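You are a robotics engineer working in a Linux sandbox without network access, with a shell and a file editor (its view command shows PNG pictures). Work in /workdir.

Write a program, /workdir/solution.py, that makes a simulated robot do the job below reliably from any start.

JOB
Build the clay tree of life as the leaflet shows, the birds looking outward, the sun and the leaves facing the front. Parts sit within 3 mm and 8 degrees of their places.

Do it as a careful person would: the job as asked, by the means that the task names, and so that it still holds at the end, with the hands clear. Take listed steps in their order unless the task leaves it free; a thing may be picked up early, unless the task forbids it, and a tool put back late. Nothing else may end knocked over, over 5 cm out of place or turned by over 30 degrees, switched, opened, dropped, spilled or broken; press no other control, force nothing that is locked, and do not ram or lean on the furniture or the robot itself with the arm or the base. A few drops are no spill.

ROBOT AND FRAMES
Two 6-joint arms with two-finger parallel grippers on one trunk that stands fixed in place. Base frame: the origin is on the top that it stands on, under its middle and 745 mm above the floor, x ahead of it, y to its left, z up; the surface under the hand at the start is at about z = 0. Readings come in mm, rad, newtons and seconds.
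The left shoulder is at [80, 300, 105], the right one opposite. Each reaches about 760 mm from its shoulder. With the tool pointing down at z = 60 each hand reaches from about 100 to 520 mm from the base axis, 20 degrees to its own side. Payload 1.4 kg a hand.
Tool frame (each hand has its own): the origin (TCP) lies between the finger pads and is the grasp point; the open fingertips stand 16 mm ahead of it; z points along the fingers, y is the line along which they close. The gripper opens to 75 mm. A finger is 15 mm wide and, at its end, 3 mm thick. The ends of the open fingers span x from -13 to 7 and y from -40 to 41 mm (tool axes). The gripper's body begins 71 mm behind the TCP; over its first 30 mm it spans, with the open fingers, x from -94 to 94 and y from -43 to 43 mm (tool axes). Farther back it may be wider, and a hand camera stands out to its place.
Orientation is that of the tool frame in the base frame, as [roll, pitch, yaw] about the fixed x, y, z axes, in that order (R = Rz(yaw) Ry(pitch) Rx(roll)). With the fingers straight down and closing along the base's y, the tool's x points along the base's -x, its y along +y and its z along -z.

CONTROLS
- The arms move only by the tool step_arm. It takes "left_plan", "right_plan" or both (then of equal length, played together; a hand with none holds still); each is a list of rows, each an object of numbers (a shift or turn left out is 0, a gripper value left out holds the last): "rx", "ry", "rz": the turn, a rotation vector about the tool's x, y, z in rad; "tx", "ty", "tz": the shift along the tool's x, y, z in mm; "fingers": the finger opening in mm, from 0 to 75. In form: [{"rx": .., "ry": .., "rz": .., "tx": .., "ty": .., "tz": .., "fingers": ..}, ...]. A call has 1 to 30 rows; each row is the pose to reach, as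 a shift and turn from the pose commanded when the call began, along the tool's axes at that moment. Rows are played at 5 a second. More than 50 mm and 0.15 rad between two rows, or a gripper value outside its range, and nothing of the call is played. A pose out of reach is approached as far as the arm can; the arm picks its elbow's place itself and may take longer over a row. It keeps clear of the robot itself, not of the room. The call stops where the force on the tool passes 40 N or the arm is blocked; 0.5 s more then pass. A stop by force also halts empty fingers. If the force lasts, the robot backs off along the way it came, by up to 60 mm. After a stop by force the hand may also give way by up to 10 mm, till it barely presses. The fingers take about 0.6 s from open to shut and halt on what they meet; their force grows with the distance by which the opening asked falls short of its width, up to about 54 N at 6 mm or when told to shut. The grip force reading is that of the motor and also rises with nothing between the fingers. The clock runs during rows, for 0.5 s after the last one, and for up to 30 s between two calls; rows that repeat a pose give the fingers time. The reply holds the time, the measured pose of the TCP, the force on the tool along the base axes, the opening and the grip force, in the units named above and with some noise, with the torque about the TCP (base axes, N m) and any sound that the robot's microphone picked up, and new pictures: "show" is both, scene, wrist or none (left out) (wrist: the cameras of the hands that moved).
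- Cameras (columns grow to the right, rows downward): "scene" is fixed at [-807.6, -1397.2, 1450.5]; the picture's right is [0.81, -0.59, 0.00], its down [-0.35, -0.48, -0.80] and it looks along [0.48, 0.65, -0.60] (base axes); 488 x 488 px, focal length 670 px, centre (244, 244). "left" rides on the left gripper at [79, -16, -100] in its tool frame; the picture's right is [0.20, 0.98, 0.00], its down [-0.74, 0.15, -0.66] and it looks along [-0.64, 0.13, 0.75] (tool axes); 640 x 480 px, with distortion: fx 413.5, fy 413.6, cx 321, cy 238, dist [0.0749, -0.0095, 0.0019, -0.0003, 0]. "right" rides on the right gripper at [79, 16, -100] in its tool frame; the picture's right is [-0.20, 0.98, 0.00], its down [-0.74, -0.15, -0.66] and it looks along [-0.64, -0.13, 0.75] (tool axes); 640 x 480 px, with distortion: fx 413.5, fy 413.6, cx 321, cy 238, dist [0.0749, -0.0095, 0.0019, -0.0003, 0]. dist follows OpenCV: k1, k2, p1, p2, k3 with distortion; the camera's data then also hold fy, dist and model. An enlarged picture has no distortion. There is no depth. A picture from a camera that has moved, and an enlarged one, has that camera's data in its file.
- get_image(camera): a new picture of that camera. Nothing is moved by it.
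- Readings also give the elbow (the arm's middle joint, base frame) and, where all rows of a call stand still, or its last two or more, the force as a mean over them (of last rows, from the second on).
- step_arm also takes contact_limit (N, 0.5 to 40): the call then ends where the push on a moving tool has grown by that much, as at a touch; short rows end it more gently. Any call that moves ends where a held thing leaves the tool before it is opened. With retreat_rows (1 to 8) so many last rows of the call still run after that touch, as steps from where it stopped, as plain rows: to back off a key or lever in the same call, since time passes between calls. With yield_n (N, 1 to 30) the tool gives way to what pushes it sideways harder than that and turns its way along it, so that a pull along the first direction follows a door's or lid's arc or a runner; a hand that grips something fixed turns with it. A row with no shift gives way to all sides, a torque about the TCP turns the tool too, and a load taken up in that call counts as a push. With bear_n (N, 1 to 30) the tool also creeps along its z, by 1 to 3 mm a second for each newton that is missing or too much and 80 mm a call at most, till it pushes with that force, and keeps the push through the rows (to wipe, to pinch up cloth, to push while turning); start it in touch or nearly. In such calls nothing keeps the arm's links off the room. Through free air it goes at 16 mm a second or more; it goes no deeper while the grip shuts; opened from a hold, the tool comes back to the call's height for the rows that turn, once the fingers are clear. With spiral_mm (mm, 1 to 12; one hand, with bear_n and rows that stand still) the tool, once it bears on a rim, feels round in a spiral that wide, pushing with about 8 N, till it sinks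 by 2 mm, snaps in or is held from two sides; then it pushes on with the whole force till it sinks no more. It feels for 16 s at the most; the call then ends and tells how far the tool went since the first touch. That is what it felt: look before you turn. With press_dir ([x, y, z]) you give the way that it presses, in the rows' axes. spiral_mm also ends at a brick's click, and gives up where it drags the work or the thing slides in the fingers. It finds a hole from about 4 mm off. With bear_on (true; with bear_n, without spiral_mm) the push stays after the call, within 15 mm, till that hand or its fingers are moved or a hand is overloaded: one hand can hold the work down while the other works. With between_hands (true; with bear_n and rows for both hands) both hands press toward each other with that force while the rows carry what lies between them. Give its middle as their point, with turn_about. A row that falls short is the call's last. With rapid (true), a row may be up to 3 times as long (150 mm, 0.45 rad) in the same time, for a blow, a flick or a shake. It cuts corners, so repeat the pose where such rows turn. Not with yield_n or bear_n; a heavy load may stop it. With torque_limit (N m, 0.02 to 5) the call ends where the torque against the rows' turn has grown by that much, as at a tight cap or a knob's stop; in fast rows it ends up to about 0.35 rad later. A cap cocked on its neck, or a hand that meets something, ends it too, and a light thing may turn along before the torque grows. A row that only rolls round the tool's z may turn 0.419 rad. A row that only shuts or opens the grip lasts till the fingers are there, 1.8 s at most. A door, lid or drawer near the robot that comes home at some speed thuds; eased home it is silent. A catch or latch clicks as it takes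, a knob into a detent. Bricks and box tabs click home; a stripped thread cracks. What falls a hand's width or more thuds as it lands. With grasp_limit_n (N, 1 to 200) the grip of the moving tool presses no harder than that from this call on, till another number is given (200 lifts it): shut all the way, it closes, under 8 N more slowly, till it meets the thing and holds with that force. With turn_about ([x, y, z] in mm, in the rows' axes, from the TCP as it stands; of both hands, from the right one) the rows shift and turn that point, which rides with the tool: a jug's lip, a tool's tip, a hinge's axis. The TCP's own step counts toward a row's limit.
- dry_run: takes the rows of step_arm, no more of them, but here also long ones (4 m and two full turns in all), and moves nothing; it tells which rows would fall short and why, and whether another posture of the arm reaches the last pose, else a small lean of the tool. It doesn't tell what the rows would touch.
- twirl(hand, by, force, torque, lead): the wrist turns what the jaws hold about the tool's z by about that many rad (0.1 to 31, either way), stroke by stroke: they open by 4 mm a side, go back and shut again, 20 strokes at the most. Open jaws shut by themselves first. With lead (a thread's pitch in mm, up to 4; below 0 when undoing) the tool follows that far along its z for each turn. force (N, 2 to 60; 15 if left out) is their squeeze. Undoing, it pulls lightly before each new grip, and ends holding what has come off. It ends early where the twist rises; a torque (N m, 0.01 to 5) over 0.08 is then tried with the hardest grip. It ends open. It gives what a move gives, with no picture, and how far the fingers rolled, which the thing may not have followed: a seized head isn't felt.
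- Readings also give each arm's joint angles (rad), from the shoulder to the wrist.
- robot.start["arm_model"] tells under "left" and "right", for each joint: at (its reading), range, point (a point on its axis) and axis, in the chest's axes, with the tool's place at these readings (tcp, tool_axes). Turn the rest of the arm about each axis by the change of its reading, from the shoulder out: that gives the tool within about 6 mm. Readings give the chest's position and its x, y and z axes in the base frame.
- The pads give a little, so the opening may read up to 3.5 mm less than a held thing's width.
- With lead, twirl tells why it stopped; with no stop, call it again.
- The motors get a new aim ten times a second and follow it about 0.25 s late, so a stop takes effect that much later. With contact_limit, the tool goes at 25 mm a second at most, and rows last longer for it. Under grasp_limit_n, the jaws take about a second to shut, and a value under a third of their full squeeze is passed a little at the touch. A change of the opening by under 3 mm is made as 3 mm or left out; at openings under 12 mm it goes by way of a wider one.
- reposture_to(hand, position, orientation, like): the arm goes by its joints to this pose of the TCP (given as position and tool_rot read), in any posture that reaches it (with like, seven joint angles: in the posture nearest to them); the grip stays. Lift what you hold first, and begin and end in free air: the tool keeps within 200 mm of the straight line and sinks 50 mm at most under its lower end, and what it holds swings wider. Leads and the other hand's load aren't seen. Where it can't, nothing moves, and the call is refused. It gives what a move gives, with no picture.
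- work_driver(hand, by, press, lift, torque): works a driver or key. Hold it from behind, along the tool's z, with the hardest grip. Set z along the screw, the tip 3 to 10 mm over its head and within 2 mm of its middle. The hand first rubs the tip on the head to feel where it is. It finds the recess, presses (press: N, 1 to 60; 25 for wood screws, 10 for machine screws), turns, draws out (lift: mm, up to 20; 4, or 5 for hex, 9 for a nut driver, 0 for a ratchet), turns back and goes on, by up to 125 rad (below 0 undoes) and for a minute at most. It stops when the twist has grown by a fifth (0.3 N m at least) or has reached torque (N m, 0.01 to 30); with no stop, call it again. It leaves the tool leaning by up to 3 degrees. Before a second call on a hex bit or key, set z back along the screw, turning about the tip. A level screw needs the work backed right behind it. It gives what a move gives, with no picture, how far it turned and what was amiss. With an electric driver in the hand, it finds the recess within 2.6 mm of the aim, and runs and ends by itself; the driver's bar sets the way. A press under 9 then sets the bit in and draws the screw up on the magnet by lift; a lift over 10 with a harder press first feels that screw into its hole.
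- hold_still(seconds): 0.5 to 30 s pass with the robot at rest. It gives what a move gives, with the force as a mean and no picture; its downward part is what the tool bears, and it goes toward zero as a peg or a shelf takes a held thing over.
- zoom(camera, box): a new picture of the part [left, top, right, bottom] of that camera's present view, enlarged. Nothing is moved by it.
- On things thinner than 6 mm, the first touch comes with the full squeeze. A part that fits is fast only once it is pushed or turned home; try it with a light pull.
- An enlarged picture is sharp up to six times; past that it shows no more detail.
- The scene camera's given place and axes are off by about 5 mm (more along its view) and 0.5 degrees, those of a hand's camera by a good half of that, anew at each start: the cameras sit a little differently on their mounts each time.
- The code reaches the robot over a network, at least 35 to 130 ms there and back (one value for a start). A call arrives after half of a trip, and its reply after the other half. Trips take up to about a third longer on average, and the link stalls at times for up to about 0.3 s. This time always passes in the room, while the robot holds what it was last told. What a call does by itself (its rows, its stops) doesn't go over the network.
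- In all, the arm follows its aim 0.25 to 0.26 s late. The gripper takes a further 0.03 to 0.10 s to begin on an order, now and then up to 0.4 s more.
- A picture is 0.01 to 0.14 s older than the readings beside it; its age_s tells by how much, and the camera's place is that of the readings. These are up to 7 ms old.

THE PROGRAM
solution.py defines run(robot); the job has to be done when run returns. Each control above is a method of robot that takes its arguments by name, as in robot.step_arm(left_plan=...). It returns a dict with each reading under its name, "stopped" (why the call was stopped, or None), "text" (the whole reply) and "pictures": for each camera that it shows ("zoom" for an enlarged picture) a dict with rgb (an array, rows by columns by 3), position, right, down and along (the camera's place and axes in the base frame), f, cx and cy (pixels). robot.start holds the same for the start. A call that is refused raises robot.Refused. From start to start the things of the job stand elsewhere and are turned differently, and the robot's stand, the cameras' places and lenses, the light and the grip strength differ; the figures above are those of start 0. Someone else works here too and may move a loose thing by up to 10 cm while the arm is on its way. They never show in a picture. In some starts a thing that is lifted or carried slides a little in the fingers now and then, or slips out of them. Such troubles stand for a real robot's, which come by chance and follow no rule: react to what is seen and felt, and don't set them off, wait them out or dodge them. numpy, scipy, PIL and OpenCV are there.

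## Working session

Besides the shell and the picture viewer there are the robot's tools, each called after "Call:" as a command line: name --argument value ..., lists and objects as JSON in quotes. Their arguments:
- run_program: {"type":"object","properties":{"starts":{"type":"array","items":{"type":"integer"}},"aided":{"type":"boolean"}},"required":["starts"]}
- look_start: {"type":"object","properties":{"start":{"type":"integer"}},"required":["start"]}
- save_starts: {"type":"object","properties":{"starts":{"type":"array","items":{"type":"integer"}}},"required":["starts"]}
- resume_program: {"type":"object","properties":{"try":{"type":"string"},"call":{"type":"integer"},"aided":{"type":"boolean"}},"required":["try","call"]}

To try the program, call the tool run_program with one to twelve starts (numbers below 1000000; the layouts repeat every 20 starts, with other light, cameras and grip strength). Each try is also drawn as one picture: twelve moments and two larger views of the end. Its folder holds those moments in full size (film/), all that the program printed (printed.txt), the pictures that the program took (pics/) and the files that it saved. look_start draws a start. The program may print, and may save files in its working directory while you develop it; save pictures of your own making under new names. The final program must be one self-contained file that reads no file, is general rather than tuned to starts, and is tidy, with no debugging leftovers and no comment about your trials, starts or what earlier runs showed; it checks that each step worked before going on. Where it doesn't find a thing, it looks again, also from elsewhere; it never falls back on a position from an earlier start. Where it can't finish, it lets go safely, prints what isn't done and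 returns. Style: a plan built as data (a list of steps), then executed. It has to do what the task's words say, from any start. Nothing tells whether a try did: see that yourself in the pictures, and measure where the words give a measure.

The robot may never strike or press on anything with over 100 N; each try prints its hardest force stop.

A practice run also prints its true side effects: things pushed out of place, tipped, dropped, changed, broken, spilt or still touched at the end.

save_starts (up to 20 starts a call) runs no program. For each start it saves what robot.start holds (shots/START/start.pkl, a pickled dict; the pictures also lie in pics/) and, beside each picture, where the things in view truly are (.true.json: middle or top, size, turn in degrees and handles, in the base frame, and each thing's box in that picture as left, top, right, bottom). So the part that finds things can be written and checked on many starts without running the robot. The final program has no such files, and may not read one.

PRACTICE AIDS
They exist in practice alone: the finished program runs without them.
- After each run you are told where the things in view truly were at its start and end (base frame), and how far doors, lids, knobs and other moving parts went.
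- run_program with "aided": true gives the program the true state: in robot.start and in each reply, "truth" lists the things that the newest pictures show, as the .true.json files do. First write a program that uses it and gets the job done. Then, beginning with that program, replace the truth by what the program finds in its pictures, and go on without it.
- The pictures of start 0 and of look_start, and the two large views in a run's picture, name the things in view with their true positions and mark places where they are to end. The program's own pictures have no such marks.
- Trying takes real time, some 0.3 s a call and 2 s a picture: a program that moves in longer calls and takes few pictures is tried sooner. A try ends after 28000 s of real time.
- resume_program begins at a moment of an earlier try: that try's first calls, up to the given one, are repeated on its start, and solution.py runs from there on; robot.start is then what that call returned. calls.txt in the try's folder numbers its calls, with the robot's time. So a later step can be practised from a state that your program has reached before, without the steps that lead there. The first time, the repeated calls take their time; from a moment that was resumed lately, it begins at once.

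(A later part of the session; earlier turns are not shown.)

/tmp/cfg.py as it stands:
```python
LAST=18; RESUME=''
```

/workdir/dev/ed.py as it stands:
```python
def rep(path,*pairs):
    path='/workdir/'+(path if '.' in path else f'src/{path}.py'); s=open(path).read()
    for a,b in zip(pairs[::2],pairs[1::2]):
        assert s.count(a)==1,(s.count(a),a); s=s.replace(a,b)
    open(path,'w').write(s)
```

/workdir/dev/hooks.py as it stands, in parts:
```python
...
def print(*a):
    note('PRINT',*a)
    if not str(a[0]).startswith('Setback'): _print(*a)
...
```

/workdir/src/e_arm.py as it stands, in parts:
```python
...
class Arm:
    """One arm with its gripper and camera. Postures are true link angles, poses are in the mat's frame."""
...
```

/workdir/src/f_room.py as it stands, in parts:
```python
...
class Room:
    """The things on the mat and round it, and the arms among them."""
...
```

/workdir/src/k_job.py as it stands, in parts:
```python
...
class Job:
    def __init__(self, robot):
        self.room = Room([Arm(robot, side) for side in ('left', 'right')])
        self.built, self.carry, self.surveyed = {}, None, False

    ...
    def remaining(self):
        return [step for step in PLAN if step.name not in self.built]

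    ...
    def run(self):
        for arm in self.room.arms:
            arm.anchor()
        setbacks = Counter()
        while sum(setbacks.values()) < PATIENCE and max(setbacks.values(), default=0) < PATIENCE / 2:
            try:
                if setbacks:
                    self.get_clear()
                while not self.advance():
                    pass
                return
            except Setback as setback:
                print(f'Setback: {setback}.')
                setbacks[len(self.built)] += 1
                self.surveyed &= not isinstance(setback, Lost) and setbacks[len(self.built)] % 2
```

```bash
cd /workdir; cat dev/hooks.py dev/x_go.py dev/x_drop.py dev/go.sh dev/build.sh dev/sim.py dev/fake.py dev/fallen.py dev/vt.py dev/lg.sh dev/ed.py
```

```text
# ======== dev hooks (never in the final program)
import re, pickle, time, traceback, io, glob, os
TIMES=Counter(); LOG=[]; CALLS=[0]; T0=time.time()
class Counting:
    def __init__(s,robot): s.r=robot; s.start=robot.start; s.Refused=robot.Refused
    def __getattr__(s,name):
        if name.startswith('__'): raise AttributeError(name)
        f=getattr(s.r,name)
        def call(**kw):
            CALLS[0]+=1; t0=time.time(); r=f(**kw); s.clock=r.get('clock'); TIMES[name]+=time.time()-t0
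            for t in r.get('truth') or []:
                key=(t['name'],); now=(tuple(t.get('centre',())),t.get('yaw'),t.get('tilt'))
                if now not in TRUTH.setdefault(key,[])[-2:] and 'centre' in t: TRUTH[key].append(now); _truth.append(f"[{CALLS[0]}] {t['name']} {now}")
            extra=[l for l in r['text'].split('\n') if not re.match(r'(clock|(left|right)_[a-z_ ]*|chest [a-z]*|picture.*|truth|(left|right) joints allow.*):',l)]
            if name not in('get_image','zoom') and extra: note('text',name,extra)
            return r
        return call
_txt=[]; TRUTH={}; _truth=[]
def note(*a):
    f=lambda x: np.array2string(x,precision=1,suppress_small=True,max_line_width=200,separator=' ').replace('[ ','[').replace('  ',' ') if isinstance(x,np.ndarray) else f'{x:.2f}' if isinstance(x,(float,np.floating)) else str(x)
    _txt.append(f'[{CALLS[0]}] '+' '.join(map(f,a)))
def flush():
    open('truth.txt','w').write('\n'.join(_truth)+'\n')
    open('log.txt','w').write('\n'.join(_txt)+'\n'); pickle.dump(LOG,open('log.pkl','wb'))
_placed=Arm.placed
def placed(self,data):
    p=_placed(self,data); p.call=CALLS[0]
    LOG.append(dict(t='pic',call=CALLS[0],side=self.side,data={k:v for k,v in data.items() if k!='rgb'},p=p.camera.p,R=p.camera.R,tp=self.pose.p,tR=self.pose.R,gap=self.gap,motors=self.motors,play=self.play,cmd=self.chain.solve(self.command,self.motors)[0]))
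    return p
Arm.placed=placed
_name=lambda s:next((k for k,v in SHAPES.items() if v is s),None) or next((('hand',g,sd) for sd in(1,-1) for g in range(80) if (g,sd) in _hands and _hands[g,sd] is s),None)
_hands={}; _hs=hand_shape
def hand_shape(g,sd): _hands[int(g),sd]=_hs(g,sd); return _hands[int(g),sd]
_pp=lambda P:(P.p,P.R)
_fit=Fit.__init__; QUIET=[False]
def fit_init(self,pictures,shape,guess,spread,others=(),search=4.0,focus=WHOLE):
    _fit(self,pictures,shape,guess,spread,others,search,focus)
    LOG.append(dict(t='fit',call=CALLS[0],kind=_name(shape),pics=[(getattr(p,'call',None),_pp(p.camera),[(_name(s),_pp(q)) for s,q in p.hands]) for p in pictures],guess=_pp(guess),pose=_pp(self.pose),spread=spread,search=search,focus=focus,score=self.score,scores=self.scores,others=[(_name(s),_pp(q)) for s,q in others],quiet=QUIET[0]))
    if not QUIET[0]: note(f' fit#{len(LOG)-1}',_name(shape),'/'.join(f'{s:.2f}' for s in self.scores),'d',self.pose(focus[0])-guess(focus[0]),np.degrees(turn_vector(self.pose.R@guess.R.T)))
Fit.__init__=fit_init
def after(cls,name,what):
    f=getattr(cls,name)
    def g(self,*a,**k):
        r=f(self,*a,**k); note(*what(self,r,*a,**k)); return r
    setattr(cls,name,g)
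after(Arm,'inch',lambda s,r,g,*a,**k:('  inch',s.side,'off',r,'deg',float(s.pose.angle_to(g)),'F',np.array(s.reply[s.side+'_force'])))
after(Arm,'set_fingers',lambda s,r,o,**k:('  fingers',o,'gap',s.gap,'force',s.reply[s.side+'_grip_force']))
def _off(a):
    c=copy(a.calibration); c.use(c.values); return a.pose.p-c.base(a.chain.forward(a.posture)[0].p)
after(Placing,'sight',lambda s,r,*a:(' SIGHT' if s.arm.held else ' CHECK','xy',s.error.p[:2],'over',s.error.p[2]-(s.seat.rise if s.arm.held else 0),'lean',np.degrees(s.error.up[:2]),'yaw',s.error.yaw,'offsets',_off(s.arm),_off(s.watcher),'gap',s.arm.gap,'chi',_chi()))
after(Placing,'view_tree',lambda s,r,*a:(' TREE',*(('yaw',wrap(s.bough.place.yaw,180),'at',s.bough.place.p,'lean',np.degrees(s.bough.pose.up[:2])) if s.bough else ()),*(('trunk',s.tree[0].pose.p,s.tree[0].pose.yaw) if s.tree else ()),'offsets',_off(s.arm),_off(s.watcher),'chi',_chi()))
_S=[None]; _si=Sightings.__init__
def sinit(s,*a): _S[0]=s; _si(s,*a)
Sightings.__init__=sinit
def _chi():
    out=[]
    for arm,thing,seen,pivot,w in _S[0].found: e=(arm.pose*seen).step_from(thing.pose,pivot); out.append(round(e@w@e))
    return '/'.join(map(str,out))
_hold=check_hold
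def check_hold(room,arm):
    b=arm.held.place; _hold(room,arm); d=arm.held.place.step_from(b,b.inverse().p); note(' HOLD moved',d[:3],np.degrees(d[3:]),'gap',arm.gap)
_print=print
def print(*a):
    note('PRINT',*a)
    if not str(a[0]).startswith('Setback'): _print(*a)
_work=Job.work_on
def work_on(self,step):
    note('STEP',step.name); _work(self,step); save_state(self,str(len(self.built)-1) if step.name in self.built else f'c{CALLS[0]}')
Job.work_on=work_on
_clear=Job.get_clear
def get_clear(self): save_state(self,f'c{CALLS[0]}'); _clear(self)
Job.get_clear=get_clear
after(Arm,'sweep',lambda s,r,P,*a:('  sweep',s.side,len(P),'off',s.pose.p-s.tool_at(P[-1]).p))
after(Placing,'arrive',lambda s,r:(' watcher at',s.watcher.pose(s.watcher.calibration.mount.p)-s.mouth,'own',s.arm.pose(s.arm.calibration.mount.p)-s.mouth))
_take=take
def take(room,c):
    yw=lambda g:round(np.degrees(np.arctan2(-g.R[0,1],g.R[1,1]))); g=c.thing.pose*c.grasp
    note('TAKE',c.thing.kind,c.thing.pose.p,c.arm.side,'yaw',yw(g),'->',yw(c.arm.tool_at(c.arrival)),'pitch',round(np.degrees(np.arccos(-c.grasp.up[2]))),'roll',round(np.degrees(np.arcsin(c.grasp.R[2,1]))),'cost',c.cost); _take(room,c)
_survey=Job.survey
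def survey(self,*a,**k):
    QUIET[0]=True
    try: return _survey(self,*a,**k)
    finally:
        QUIET[0]=False
        for t in self.room.things:
            if t not in self.built.values() or t.kind=='trunk': note('  found',t.kind,t.pose.p,'yaw',t.pose.yaw,'tilt',t.pose.tilt)
        note('area',self.room.area)
        for n,t in self.built.items():
            if t.seat: e=t.seat.error_of(t); note('  built',n,e.p,'tilt',e.tilt,'yaw',e.yaw,'world',t.pose.p)
        save_state(self,f'c{CALLS[0]}' if len(self.built)>1 else '0')
Job.survey=survey
class _P(pickle.Pickler):
    def persistent_id(s,o):
        if isinstance(o,Counting): return 'robot'
        if isinstance(o,type) and globals().get(o.__name__) is o and o.__module__==Job.__module__: return o.__name__
        if isinstance(o,np.ndarray) and o.ndim==3 and o.dtype==np.uint8: return 'rgb'
def save_state(job,name):
    with open(f'state_{name}.pkl','wb') as f: _P(f).dump((CALLS[0],job))
    note('STATE',name,'call',CALLS[0],'real',round(time.time()-T0),'cpu',round(time.process_time()),{k:round(v) for k,v in TIMES.items()}); flush()
def load_state(path,robot):
    u=pickle.Unpickler
    class U(u):
        def persistent_load(s,k): return robot if k=='robot' else np.zeros((480,640,3),np.uint8) if k=='rgb' else globals()[k]
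    CALLS[0],job=U(open(path,'rb')).load(); return job
def run(robot):
    robot=Counting(robot)
    try:
        job=load_state('/workdir/runs/'+RESUME,robot) if RESUME else Job(robot)
        if LAST<18: del PLAN[LAST:]
        job.run()
        print('left to do:',[s.name for s in job.remaining()])
    except Exception: note(traceback.format_exc()); _print(traceback.format_exc()[-400:])
    flush()
def run(robot):
    robot=Counting(robot); rng=np.random.default_rng(int(robot.start['pictures']['scene']['rgb'].sum()))
    try:
        job=Job(robot); room=job.room
        for a in room.arms: a.anchor()
        for _ in range(3):
            try: job.survey(); break
            except Setback as e: note('PRINT',e)
        virtual=dict(job.built)
        for st in PLAN:
            t=Thing(st.kind,Pose(st.at,about(Z,st.yaw))); t.carrier=virtual[st.onto]; virtual[st.name]=t
        kinds=list(rng.permutation(list(KINDS)[1:])); drops=[]
        for kind in kinds:
            if kind in ('pear','apple','pink flower','yellow flower') and rng.random()<.25: continue
            steps=[s for s in PLAN if s.kind==kind]; st=steps[rng.integers(len(steps))]; pg=KINDS[kind].peg
            seat=Seat(virtual[st.onto],Pose(st.at,about(Z,st.yaw)),st.mouth-st.at[2]+pg,pg)
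            try:
                _,c=plan_fetch(room,job.loose(kind),seat); take(room,c); arm=c.arm
                way=room.way(arm,c.arrival,arm.gap)
                if way is None: room.park(room.other(arm)); way=room.way(arm,c.arrival,arm.gap)
                n=max(int(len(way)*rng.uniform(.15,.85)),2)
                if n>4: arm.sweep(way[:n-3])
                t=arm.held; at=arm.tool_at(way[n-1]).p; arm.held=None; room.things.remove(t)
                arm.sweep(way[max(n-3,0) if n>4 else 0:n],min(c.width+30,OPEN)); drops.append((kind,at)); note('DROP',kind,at)
                arm.inch(arm.pose.shifted(25*Z),6,learn=False)
            except Exception as e:
                note('PRINT',kind,repr(e))
                with suppress(Setback):
                    for a in room.arms:
                        if a.held: room.things.remove(a.held); a.release(OPEN)
                    job.get_clear()
        truth={}; gi=robot.r.get_image
        def spy(**k):
            r=gi(**k)
            for t in r.get('truth') or []:
                if 'centre' in t: truth[t['name'],tuple(np.round(t['centre']))]=t
            return r
        class R:
            def __getattr__(s,n): return spy if n=='get_image' else getattr(real,n)
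        real=robot.r; R.start=real.start; robot.r=R()
        s=Survey(room,combinations(range(115,620,35),range(-520,580,40),(0,30)).T); s.take(15)
        pics=[dict(rgb=p.rgb.clip(0,255).round().astype(np.uint8),focal=p.focal,centre=p.centre,cam=_pp(p.camera),hands=[(_name(h),_pp(q)) for h,q in p.hands]) for p in s.pictures()]
        robot.get_image(camera='scene')
        pickle.dump(dict(pics=pics,truth=list(truth.values()),drops=drops),open('fallen.pkl','wb')); save_state(job,'end')
    except Exception: note(traceback.format_exc()); _print(traceback.format_exc()[-400:])
    flush()
#!/bin/sh
# go.sh LAST [RUN/state_N.pkl]
cd /workdir; echo "LAST=$1; RESUME='$2'" > /tmp/cfg.py; dev/build.sh /tmp/cfg.py ${X:-dev/x_go.py}
#!/bin/sh
# build.sh [experiment.py] : with an experiment the dev hooks are added
cd /workdir
if [ -n "$1" ]; then cat src/*.py dev/hooks.py "$@" > solution.py; else cat src/*.py > solution.py; fi
python3 -m py_compile solution.py
# kinematic run of the plan without vision: sim.py RUN/state.pkl [dx dy [dyaw]]
exec(open('/workdir/dev/vt.py').read())
V=[False]
def place(arm,q): arm.motors=arm.calibration.motors(q,arm.play)
ROWS=[0]
def sweep(s,P,fingers=None):
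    place(s,P[-1]); ROWS[0]+=len(P)
    if fingers is not None: s.gap=fingers
def inch(s,goal,pace=0,learn=True):
    q,m=s.solve(goal,s.posture,0)
    if m>2: raise Setback('cannot reach')
    place(s,q); return np.zeros(3)
def set_fingers(s,o,**k):
    if o is not None: s.gap=o or JOB[0].carry.width
def release(s,o): s.held=None; s.gap=o
Arm.sweep,Arm.inch,Arm.set_fingers,Arm.release,Arm.anchor=sweep,inch,set_fingers,release,lambda s:0
def close_look(*a): return True
Placing.sight=Placing.view_tree=lambda *a:0
JOB=[None]; OUT=[]; WAYS=[]
_c=Room.connect
def connect(s,arm,ends,free,tries):
    t=time.time(); r=_c(s,arm,ends,free,tries); WAYS.append((tries,len(r) if r else 0,round(time.time()-t,1))); return r
Room.connect=connect
_take=take
def take(room,c):
    yw=lambda g:round(np.degrees(np.arctan2(-g.R[0,1],g.R[1,1]))); g=c.thing.pose*c.grasp
    OUT.append(f"{c.thing.kind:14}{c.thing.pose.p[:2].round()} {c.arm.side:5} yaw {yw(g)} -> {yw(c.arm.tool_at(c.arrival))} pitch {np.degrees(np.arccos(-c.grasp.up[2])):.0f} cost {c.cost:.1f}"); _take(room,c)
_arr=Placing.arrive
def arrive(s):
    _arr(s); w=s.watcher.camera.p-s.mouth; o=s.arm.camera.p-s.mouth; OUT[-1]+=f" watcher {w.round()} angle {angle_between(w,o):.0f}"
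Placing.arrive=arrive
def prepare(path,shift=(0,0,0),front=True):
    job=load_job(path); JOB[0]=job
    for a in job.room.arms: a.forget_nudges(); a.carrier=None
    for t in job.room.things:
        if front and t.kind in TWO_FACED and not t.carrier and abs(t.pose.yaw)>90: t.put(t.pose*Pose(R=about(Z,180)))
    t=job.built['trunk']; t.put(t.pose.turned(about(Z,shift[2]),t.pose.p).shifted([shift[0],shift[1],0]))
    return job
def play(job,verbose=True):
    fails=0
    while job.remaining() and fails<2:
        st=job.remaining()[0]; t=time.time(); n=len(OUT)
        try: job.work_on(st)
        except Setback as e: fails+=1; OUT.append(f'!! {st.name}: {e}'); job.get_clear()
        if len(OUT)>n: OUT[-1]+=f' ({time.time()-t:.0f}s)'
        if verbose:
            for l in OUT[n:]: print(l,flush=True)
    return not job.remaining()
if __name__=='__main__':
    a=sys.argv; play(prepare(a[1],[float(x) for x in (a[2:]+['0']*3)[:3]])); print(sorted(Counter(w[:2] for w in WAYS).items()),sum(w[2] for w in WAYS),ROWS)
# a kinematic stand-in for the robot, to try planning code offline
from vt import *
class Fake:
    class Refused(Exception): pass
    def __init__(s,n=0):
        s.start=pickle.load(open(f'/workdir/shots/{n}/start.pkl','rb')); s.r=dict(s.start); s.r['text']=''; s.calls=0
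        s.ch={h:Chain(s.start['arm_model'][h],Pose((0,0,105))) for h in('left','right')}
        s.cmd={h:s.ch[h].tool for h in s.ch}; s.q={h:s.ch[h].rest for h in s.ch}
        s.mount={h:s.cmd[h].inverse()*camera_of(s.start['pictures'][h]) for h in s.ch}
    def set(s,h,P):
        s.cmd[h]=P; s.q[h],m=s.ch[h].solve(P,s.q[h]); assert m<1,m
        s.r[h+'_position']=P.p; s.r[h+'_tool_rot']=Rotation.from_matrix(P.R).as_euler('xyz'); s.r[h+'_joint angles']=np.insert(s.q[h],2,0)
    def reposture_to(s,hand,position,orientation,like=None): s.set(hand,Pose(position,Rotation.from_euler('xyz',orientation).as_matrix())); return dict(s.r)
    def step_arm(s,left_plan=None,right_plan=None,**k):
        s.calls+=1
        for h,rows in(('left',left_plan),('right',right_plan)):
            if rows:
                assert len(rows)<=30; c=s.cmd[h]
                for r in rows:
                    P=c*Pose([r['tx'],r['ty'],r['tz']],turn([r['rx'],r['ry'],r['rz']])); assert length(P.p-s.cmd[h].p)<50 and P.angle_to(s.cmd[h])<8.59
                    s.set(h,P)
                    if 'fingers' in r: s.r[h+'_finger_gap']=r['fingers']
        return dict(s.r)
    def get_image(s,camera):
        c=s.cmd[camera]*s.mount[camera]; d=dict(s.start['pictures'][camera],position=c.p,right=c.R[:,0],down=c.R[:,1],along=c.R[:,2]); return dict(pictures={camera:d},text='')
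from vt import *
def shape_of(n): return SHAPES[n] if isinstance(n,str) else hand_shape(n[1],n[2])
NAMES={'clay pear':'pear','clay apple':'apple','clay sun':'sun','clay leaf':'leaf','clay bird':'bird','trunk bead':'bead','candle holder':'holder','thin candle':'candle','pink clay flower':'pink flower','yellow clay flower':'yellow flower','tree trunk':'trunk'}
def load(s):
    d=pickle.load(open(f'/workdir/runs/018_start{s}/fallen.pkl','rb')); P=[]
    for e in d['pics']:
        p=Picture(e['rgb'],e['focal'],e['centre'],Pose(*e['cam'])); p.hands=[(shape_of(n),Pose(*q)) for n,q in e['hands']]; P.append(p)
    job=load_job(f'018_start{s}/state_end.pkl'); off=job.built['trunk'].pose.p-[332.5,95,9]
    truth=[(NAMES.get(t['name'],t['name']),np.array(t['centre'])+off,t['tilt']) for t in d['truth'] if NAMES.get(t['name'],t['name']) in KINDS]
    return P,job,truth,d
def top_view(P,z=0,x=(60,760),y=(-620,640),k=1):
    X_,Y_=np.meshgrid(np.arange(x[1],x[0],-1/k),np.arange(y[1],y[0],-1/k),indexing='ij'); pts=np.stack([X_,Y_,0*X_+z],-1).reshape(-1,3)
    out=np.zeros((len(pts),3),np.uint8); best=np.zeros(len(pts))
    for p in P:
        w=p.shows(pts)*(p.camera.p[2]/length(pts-p.camera.p))**2*(p.camera.inverse()(pts)[:,2]>0); m=w>best; best[m]=w[m]
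        u,v=p.project(pts[m]).astype(int).T; out[m]=p.rgb[v,u].clip(0,255)
    return out.reshape(*X_.shape,3)
if __name__=='__main__':
    ims=[]
    for s in sys.argv[1:]:
        P,job,truth,d=load(s); im=top_view(P); print(job.room.area,job.built['trunk'].pose.p)
        for x in range(100,760,100): cv2.putText(im,str(x),(0,760-x),0,.4,(255,255,0))
        for y in range(-600,640,100): cv2.putText(im,str(y),(640-y,695),0,.4,(255,255,0))
        ims.append(im)
    mont(ims,1262)
# dev helpers: load src, draw fits
import glob,pickle,sys,time
from PIL import Image
for _f in sorted(glob.glob('/workdir/src/[a-y]_*.py')): exec(compile(open(_f).read(),_f,'exec'))
np.set_printoptions(precision=2,suppress=True,linewidth=190)
def views(run): return {v['i']:v for v in pickle.load(open(f'/tmp/views_{run}.pkl','rb'))}
def pic(v): return Picture(v['rgb'],(v['f'],v['fy']),(v['cx'],v['cy']),Pose(v['p'],v['R']))
def draw(p,things,others=(),label='',crop=True,size=370,flip=True,focus=None):
    im=np.ascontiguousarray(np.clip(p.rgb,0,255).astype(np.uint8)); os_=[Outline(p,s,T,others,focus or WHOLE,250) for s,T in things]
    uv=np.concatenate([o.uv for o in os_]) if os_ else np.zeros((0,2))
    lo,hi=np.zeros(2),p.size*1.
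    if crop and len(uv): lo=np.maximum(uv.min(0)-20,0); hi=np.minimum(uv.max(0)+20,p.size)
    lo=lo.astype(int); hi=hi.astype(int); k=size/max(hi-lo) if crop else size/p.size[0]
    im=cv2.resize(im[lo[1]:hi[1],lo[0]:hi[0]],None,fx=k,fy=k,interpolation=cv2.INTER_CUBIC if k>1 else cv2.INTER_AREA)
    for o in os_:
        if not len(o.uv): continue
        off,sure=find_edges(p,o,2)
        for u,e,s in zip((o.uv-lo)*k,off,sure):
            cv2.circle(im,(int(u[0]*16-8),int(u[1]*16-8)),12,(0,255,0) if abs(e)<1.2 and s>.1 else (255,255,0) if s>.1 else (255,0,255),-1,cv2.LINE_AA,4)
    if flip: im=np.ascontiguousarray(im[::-1,::-1])
    cv2.putText(im,label,(3,12),0,.42,(255,255,255),1); return im
def mont(ims,W=1500,out='/tmp/m.png'):
    x=y=h=0; M=np.zeros((8000,W,3),np.uint8)
    for i in ims:
        if x+i.shape[1]>W: x=0;y+=h;h=0
        M[y:y+i.shape[0],x:x+i.shape[1]]=i; x+=i.shape[1]+2; h=max(h,i.shape[0]+2)
    Image.fromarray(M[:y+h]).save(out)
TRUE=dict(left={'holder':(245,288,25),'pink flower':(245,346,25),'yellow flower':(245,404,25),'candle':(245,462,9),'leaf':(330,289,25),'bird':(330,347,25),'pear':(330,404,25),'bead':(330,462,9),'long bough':(460,315,9),'trunk':(330,95,9)},
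 right={'holder':(330,-226,25),'pink flower':(330,-168,25),'yellow flower':(245,-168,25),'candle':(245,-342,9),'leaf':(245,-283,25),'bird':(245,-225,25),'apple':(330,-284,25),'sun':(330,-342,9),'short bough':(460,-260,9),'trunk':(330,95,9)})
import os,json
def runlog(run):
    L=pickle.load(open(f'/workdir/runs/{run}/log.pkl','rb')); P=[e for e in L if e['t']=='pic']
    F=sorted(glob.glob(f'/workdir/runs/{run}/pics/*.png'),key=lambda f:int(os.path.basename(f).split('_')[0]))
    for e,f in zip(P[::-1],F[::-1]): e['file']=f
    return L
def rgb_of(run,e):
    return np.array(Image.open(e['file']).convert('RGB'))
def picture(run,e): 
    p=Picture.of(dict(e['data'],rgb=rgb_of(run,e)),Pose(e['p'],e['R'])); p.call=e['call']; return p
def load_job(path,robot=None):
    class U(pickle.Unpickler):
        def persistent_load(s,k): return robot if k=='robot' else np.zeros((480,640,3),np.uint8) if k=='rgb' else globals()[k]
    return U(open('/workdir/runs/'+path,'rb')).load()[1]
#!/bin/sh
# lg.sh RUN : short log
grep -v "found\|  inch\|fit#\|  sweep\|text step_arm" /workdir/runs/$1/log.txt | cut -c1-${2:-160}
def rep(path,*pairs):
    path='/workdir/'+(path if '.' in path else f'src/{path}.py'); s=open(path).read()
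    for a,b in zip(pairs[::2],pairs[1::2]):
        assert s.count(a)==1,(s.count(a),a); s=s.replace(a,b)
    open(path,'w').write(s)
```

```bash
cd /workdir/dev; cp -r ../src /tmp/src_v3; cat > /tmp/e.py <<'EOF'
from ed import rep
rep('k_job',
"""        self.room = Room([Arm(robot, side) for side in ('left', 'right')])
""","""        self.room, self.troubles = Room([Arm(robot, side) for side in ('left', 'right')]), (Setback, robot.Refused)
""",
"""            except Setback as setback:
""","""            except self.troubles as setback:
""")
open('/workdir/src/k_job.py','a').write('''def run(robot):
    job = Job(robot)
    job.run()
    left = [step.name for step in job.remaining()]
    print(f'Not done: {", ".join(left)}.' if left else 'The tree is built.')
''')
EOF
PYTHONPATH=. python3 /tmp/e.py; tail -30 ../src/k_job.py; cd ..; dev/go.sh 18; ls runs/017_start28 | head -40
cat > /tmp/shift.sh <<'EOF'
cd /workdir; export OMP_NUM_THREADS=1
for s in "-95 0 0" "95 0 0" "0 95 0" "0 -95 0" "-68 -68 8" "68 -68 -8" "-68 68 -8" "68 68 8" "-50 0 15" "50 0 -15" "0 -50 -25" "0 50 25"; do echo "== $s"; timeout 1500 nice python3 dev/sim.py 017_start28/state_0.pkl $s 2>&1 | cut -c1-130; done > /tmp/shift.txt
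EOF
nohup sh /tmp/shift.sh >/dev/null 2>&1 &
sleep 45; cat /tmp/shift.txt
```

```text
        if not self.surveyed:
            self.survey()
        elif self.remaining():
            self.work_on(self.remaining()[0])
        else:
            self.inspect()
            return not self.remaining()

    def run(self):
        for arm in self.room.arms:
            arm.anchor()
        setbacks = Counter()
        while sum(setbacks.values()) < PATIENCE and max(setbacks.values(), default=0) < PATIENCE / 2:
            try:
                if setbacks:
                    self.get_clear()
                while not self.advance():
                    pass
                return
            except self.troubles as setback:
                print(f'Setback: {setback}.')
                setbacks[len(self.built)] += 1
                self.surveyed &= not isinstance(setback, Lost) and setbacks[len(self.built)] % 2


def run(robot):
    job = Job(robot)
    job.run()
    left = [step.name for step in job.remaining()]
    print(f'Not done: {", ".join(left)}.' if left else 'The tree is built.')
calls.txt
film
film.png
log.pkl
log.txt
pics
printed.txt
solution.py
state_0.pkl
state_1.pkl
state_10.pkl
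state_11.pkl
state_13.pkl
state_14.pkl
state_15.pkl
state_16.pkl
state_17.pkl
state_18.pkl
state_2.pkl
state_3.pkl
state_4.pkl
state_5.pkl
state_6.pkl
state_7.pkl
state_8.pkl
state_9.pkl
state_c1102.pkl
state_c233.pkl
state_c291.pkl
state_c489.pkl
state_c545.pkl
state_c678.pkl
state_c712.pkl
state_c770.pkl
state_c903.pkl
truth.txt
== -95 0 0
```

```bash
cd /workdir/dev; cat > /tmp/e.py <<'EOF'
from ed import rep
rep('k_job',
"""        self.room, self.troubles = Room([Arm(robot, side) for side in ('left', 'right')]), (Setback, robot.Refused)
""","""        self.robot, self.room = robot, Room([Arm(robot, side) for side in ('left', 'right')])
""",
"""            except self.troubles as setback:
""","""            except (Setback, self.robot.Refused) as setback:
""")
EOF
PYTHONPATH=. python3 /tmp/e.py; cd ..; dev/go.sh 18; sleep 60; cat /tmp/shift.txt; df -h /workdir | tail -1; du -sh runs
```

```text
== -95 0 0
pear          [351. 405.] left  yaw 94 -> -15 pitch 45 cost 7.8 watcher [ -15. -256.  112.] angle 84 (3s)
apple         [ 350. -283.] right yaw -69 -> 45 pitch 35 cost 7.8 watcher [-236.  186.  180.] angle 62 (4s)
long bough    [480. 315.] left  yaw -75 -> -75 pitch 45 cost 6.6 watcher [-141. -214.  112.] angle 110 (2s)
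leaf          [351. 289.] left  yaw -90 -> -90 pitch 25 cost 1.9 watcher [-141. -214.  112.] angle 102 (2s)
leaf          [ 266. -283.] right yaw 90 -> -90 pitch 10 cost 4.0 watcher [-201.  181.  222.] angle 41 (28s)
leaf          [ 266. -283.] right yaw -90 -> 90 pitch 25 cost 3.7 watcher [-242.   99.  101.] angle 85 (5s)
pink flower   [266. 347.] left  yaw -75 -> -90 pitch 25 cost 1.7 watcher [-141. -214.  112.] angle 103 (5s)
pink flower   [ 351. -167.] right yaw 75 -> 120 pitch 25 cost 1.9 watcher [100. 315. 115.] angle 108 (4s)
holder        [266. 288.] left  yaw -61 -> 15 pitch 50 cost 2.8 watcher [  65. -314.  140.] angle 72 (3s)
holder        [ 350. -225.] right yaw -30 -> 30 pitch 25 cost 2.0 watcher [-101.  241.  101.] angle 75 (4s)
bead          [351. 463.] left  yaw 106 -> 0 pitch 35 cost 5.1 watcher [  34. -259.  100.] angle 79 (2s)
short bough   [ 480. -259.] right yaw 50 -> 50 pitch 25 cost 5.9 watcher [-184.  190.   92.] angle 77 (1s)
sun           [ 350. -341.] right yaw 90 -> 90 pitch 5 cost 5.3 (9s)
sun           [180. -40.] left  yaw -90 -> -90 pitch 35 cost 2.4 watcher [-141. -214.  112.] angle 107 (3s)
yellow flower [266. 405.] left  yaw 105 -> -75 pitch 30 cost 3.9 watcher [-141. -214.  112.] angle 98 (4s)
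yellow flower [ 266. -168.] right yaw 105 -> 90 pitch 25 cost 2.4 watcher [-242.   99.  101.] angle 85 (3s)
bird          [351. 347.] left  yaw 96 -> -84 pitch 32 cost 6.3 watcher [-173. -263.  153.] angle 101 (4s)
bird          [ 266. -225.] right yaw 88 -> 87 pitch 26 cost 3.8 watcher [-256.  168.  168.] angle 84 (3s)
candle        [266. 462.] left  yaw 1 -> -45 pitch 50 cost 3.9 watcher [-141. -214.  112.] angle 83 (4s)
candle        [ 265. -339.] right yaw -61 -> 90 pitch 40 cost 3.8 watcher [-192.  169.  113.] angle 101 (3s)
[((60, 0), 3), ((60, 2), 20), ((60, 3), 8), ((60, 4), 18), ((60, 5), 9), ((60, 6), 4), ((60, 7), 1), ((120, 0), 2), ((120, 5), 1),
== 95 0 0
/dev/vda        252G  5.0G   77G   7% /
3.5G	runs
```

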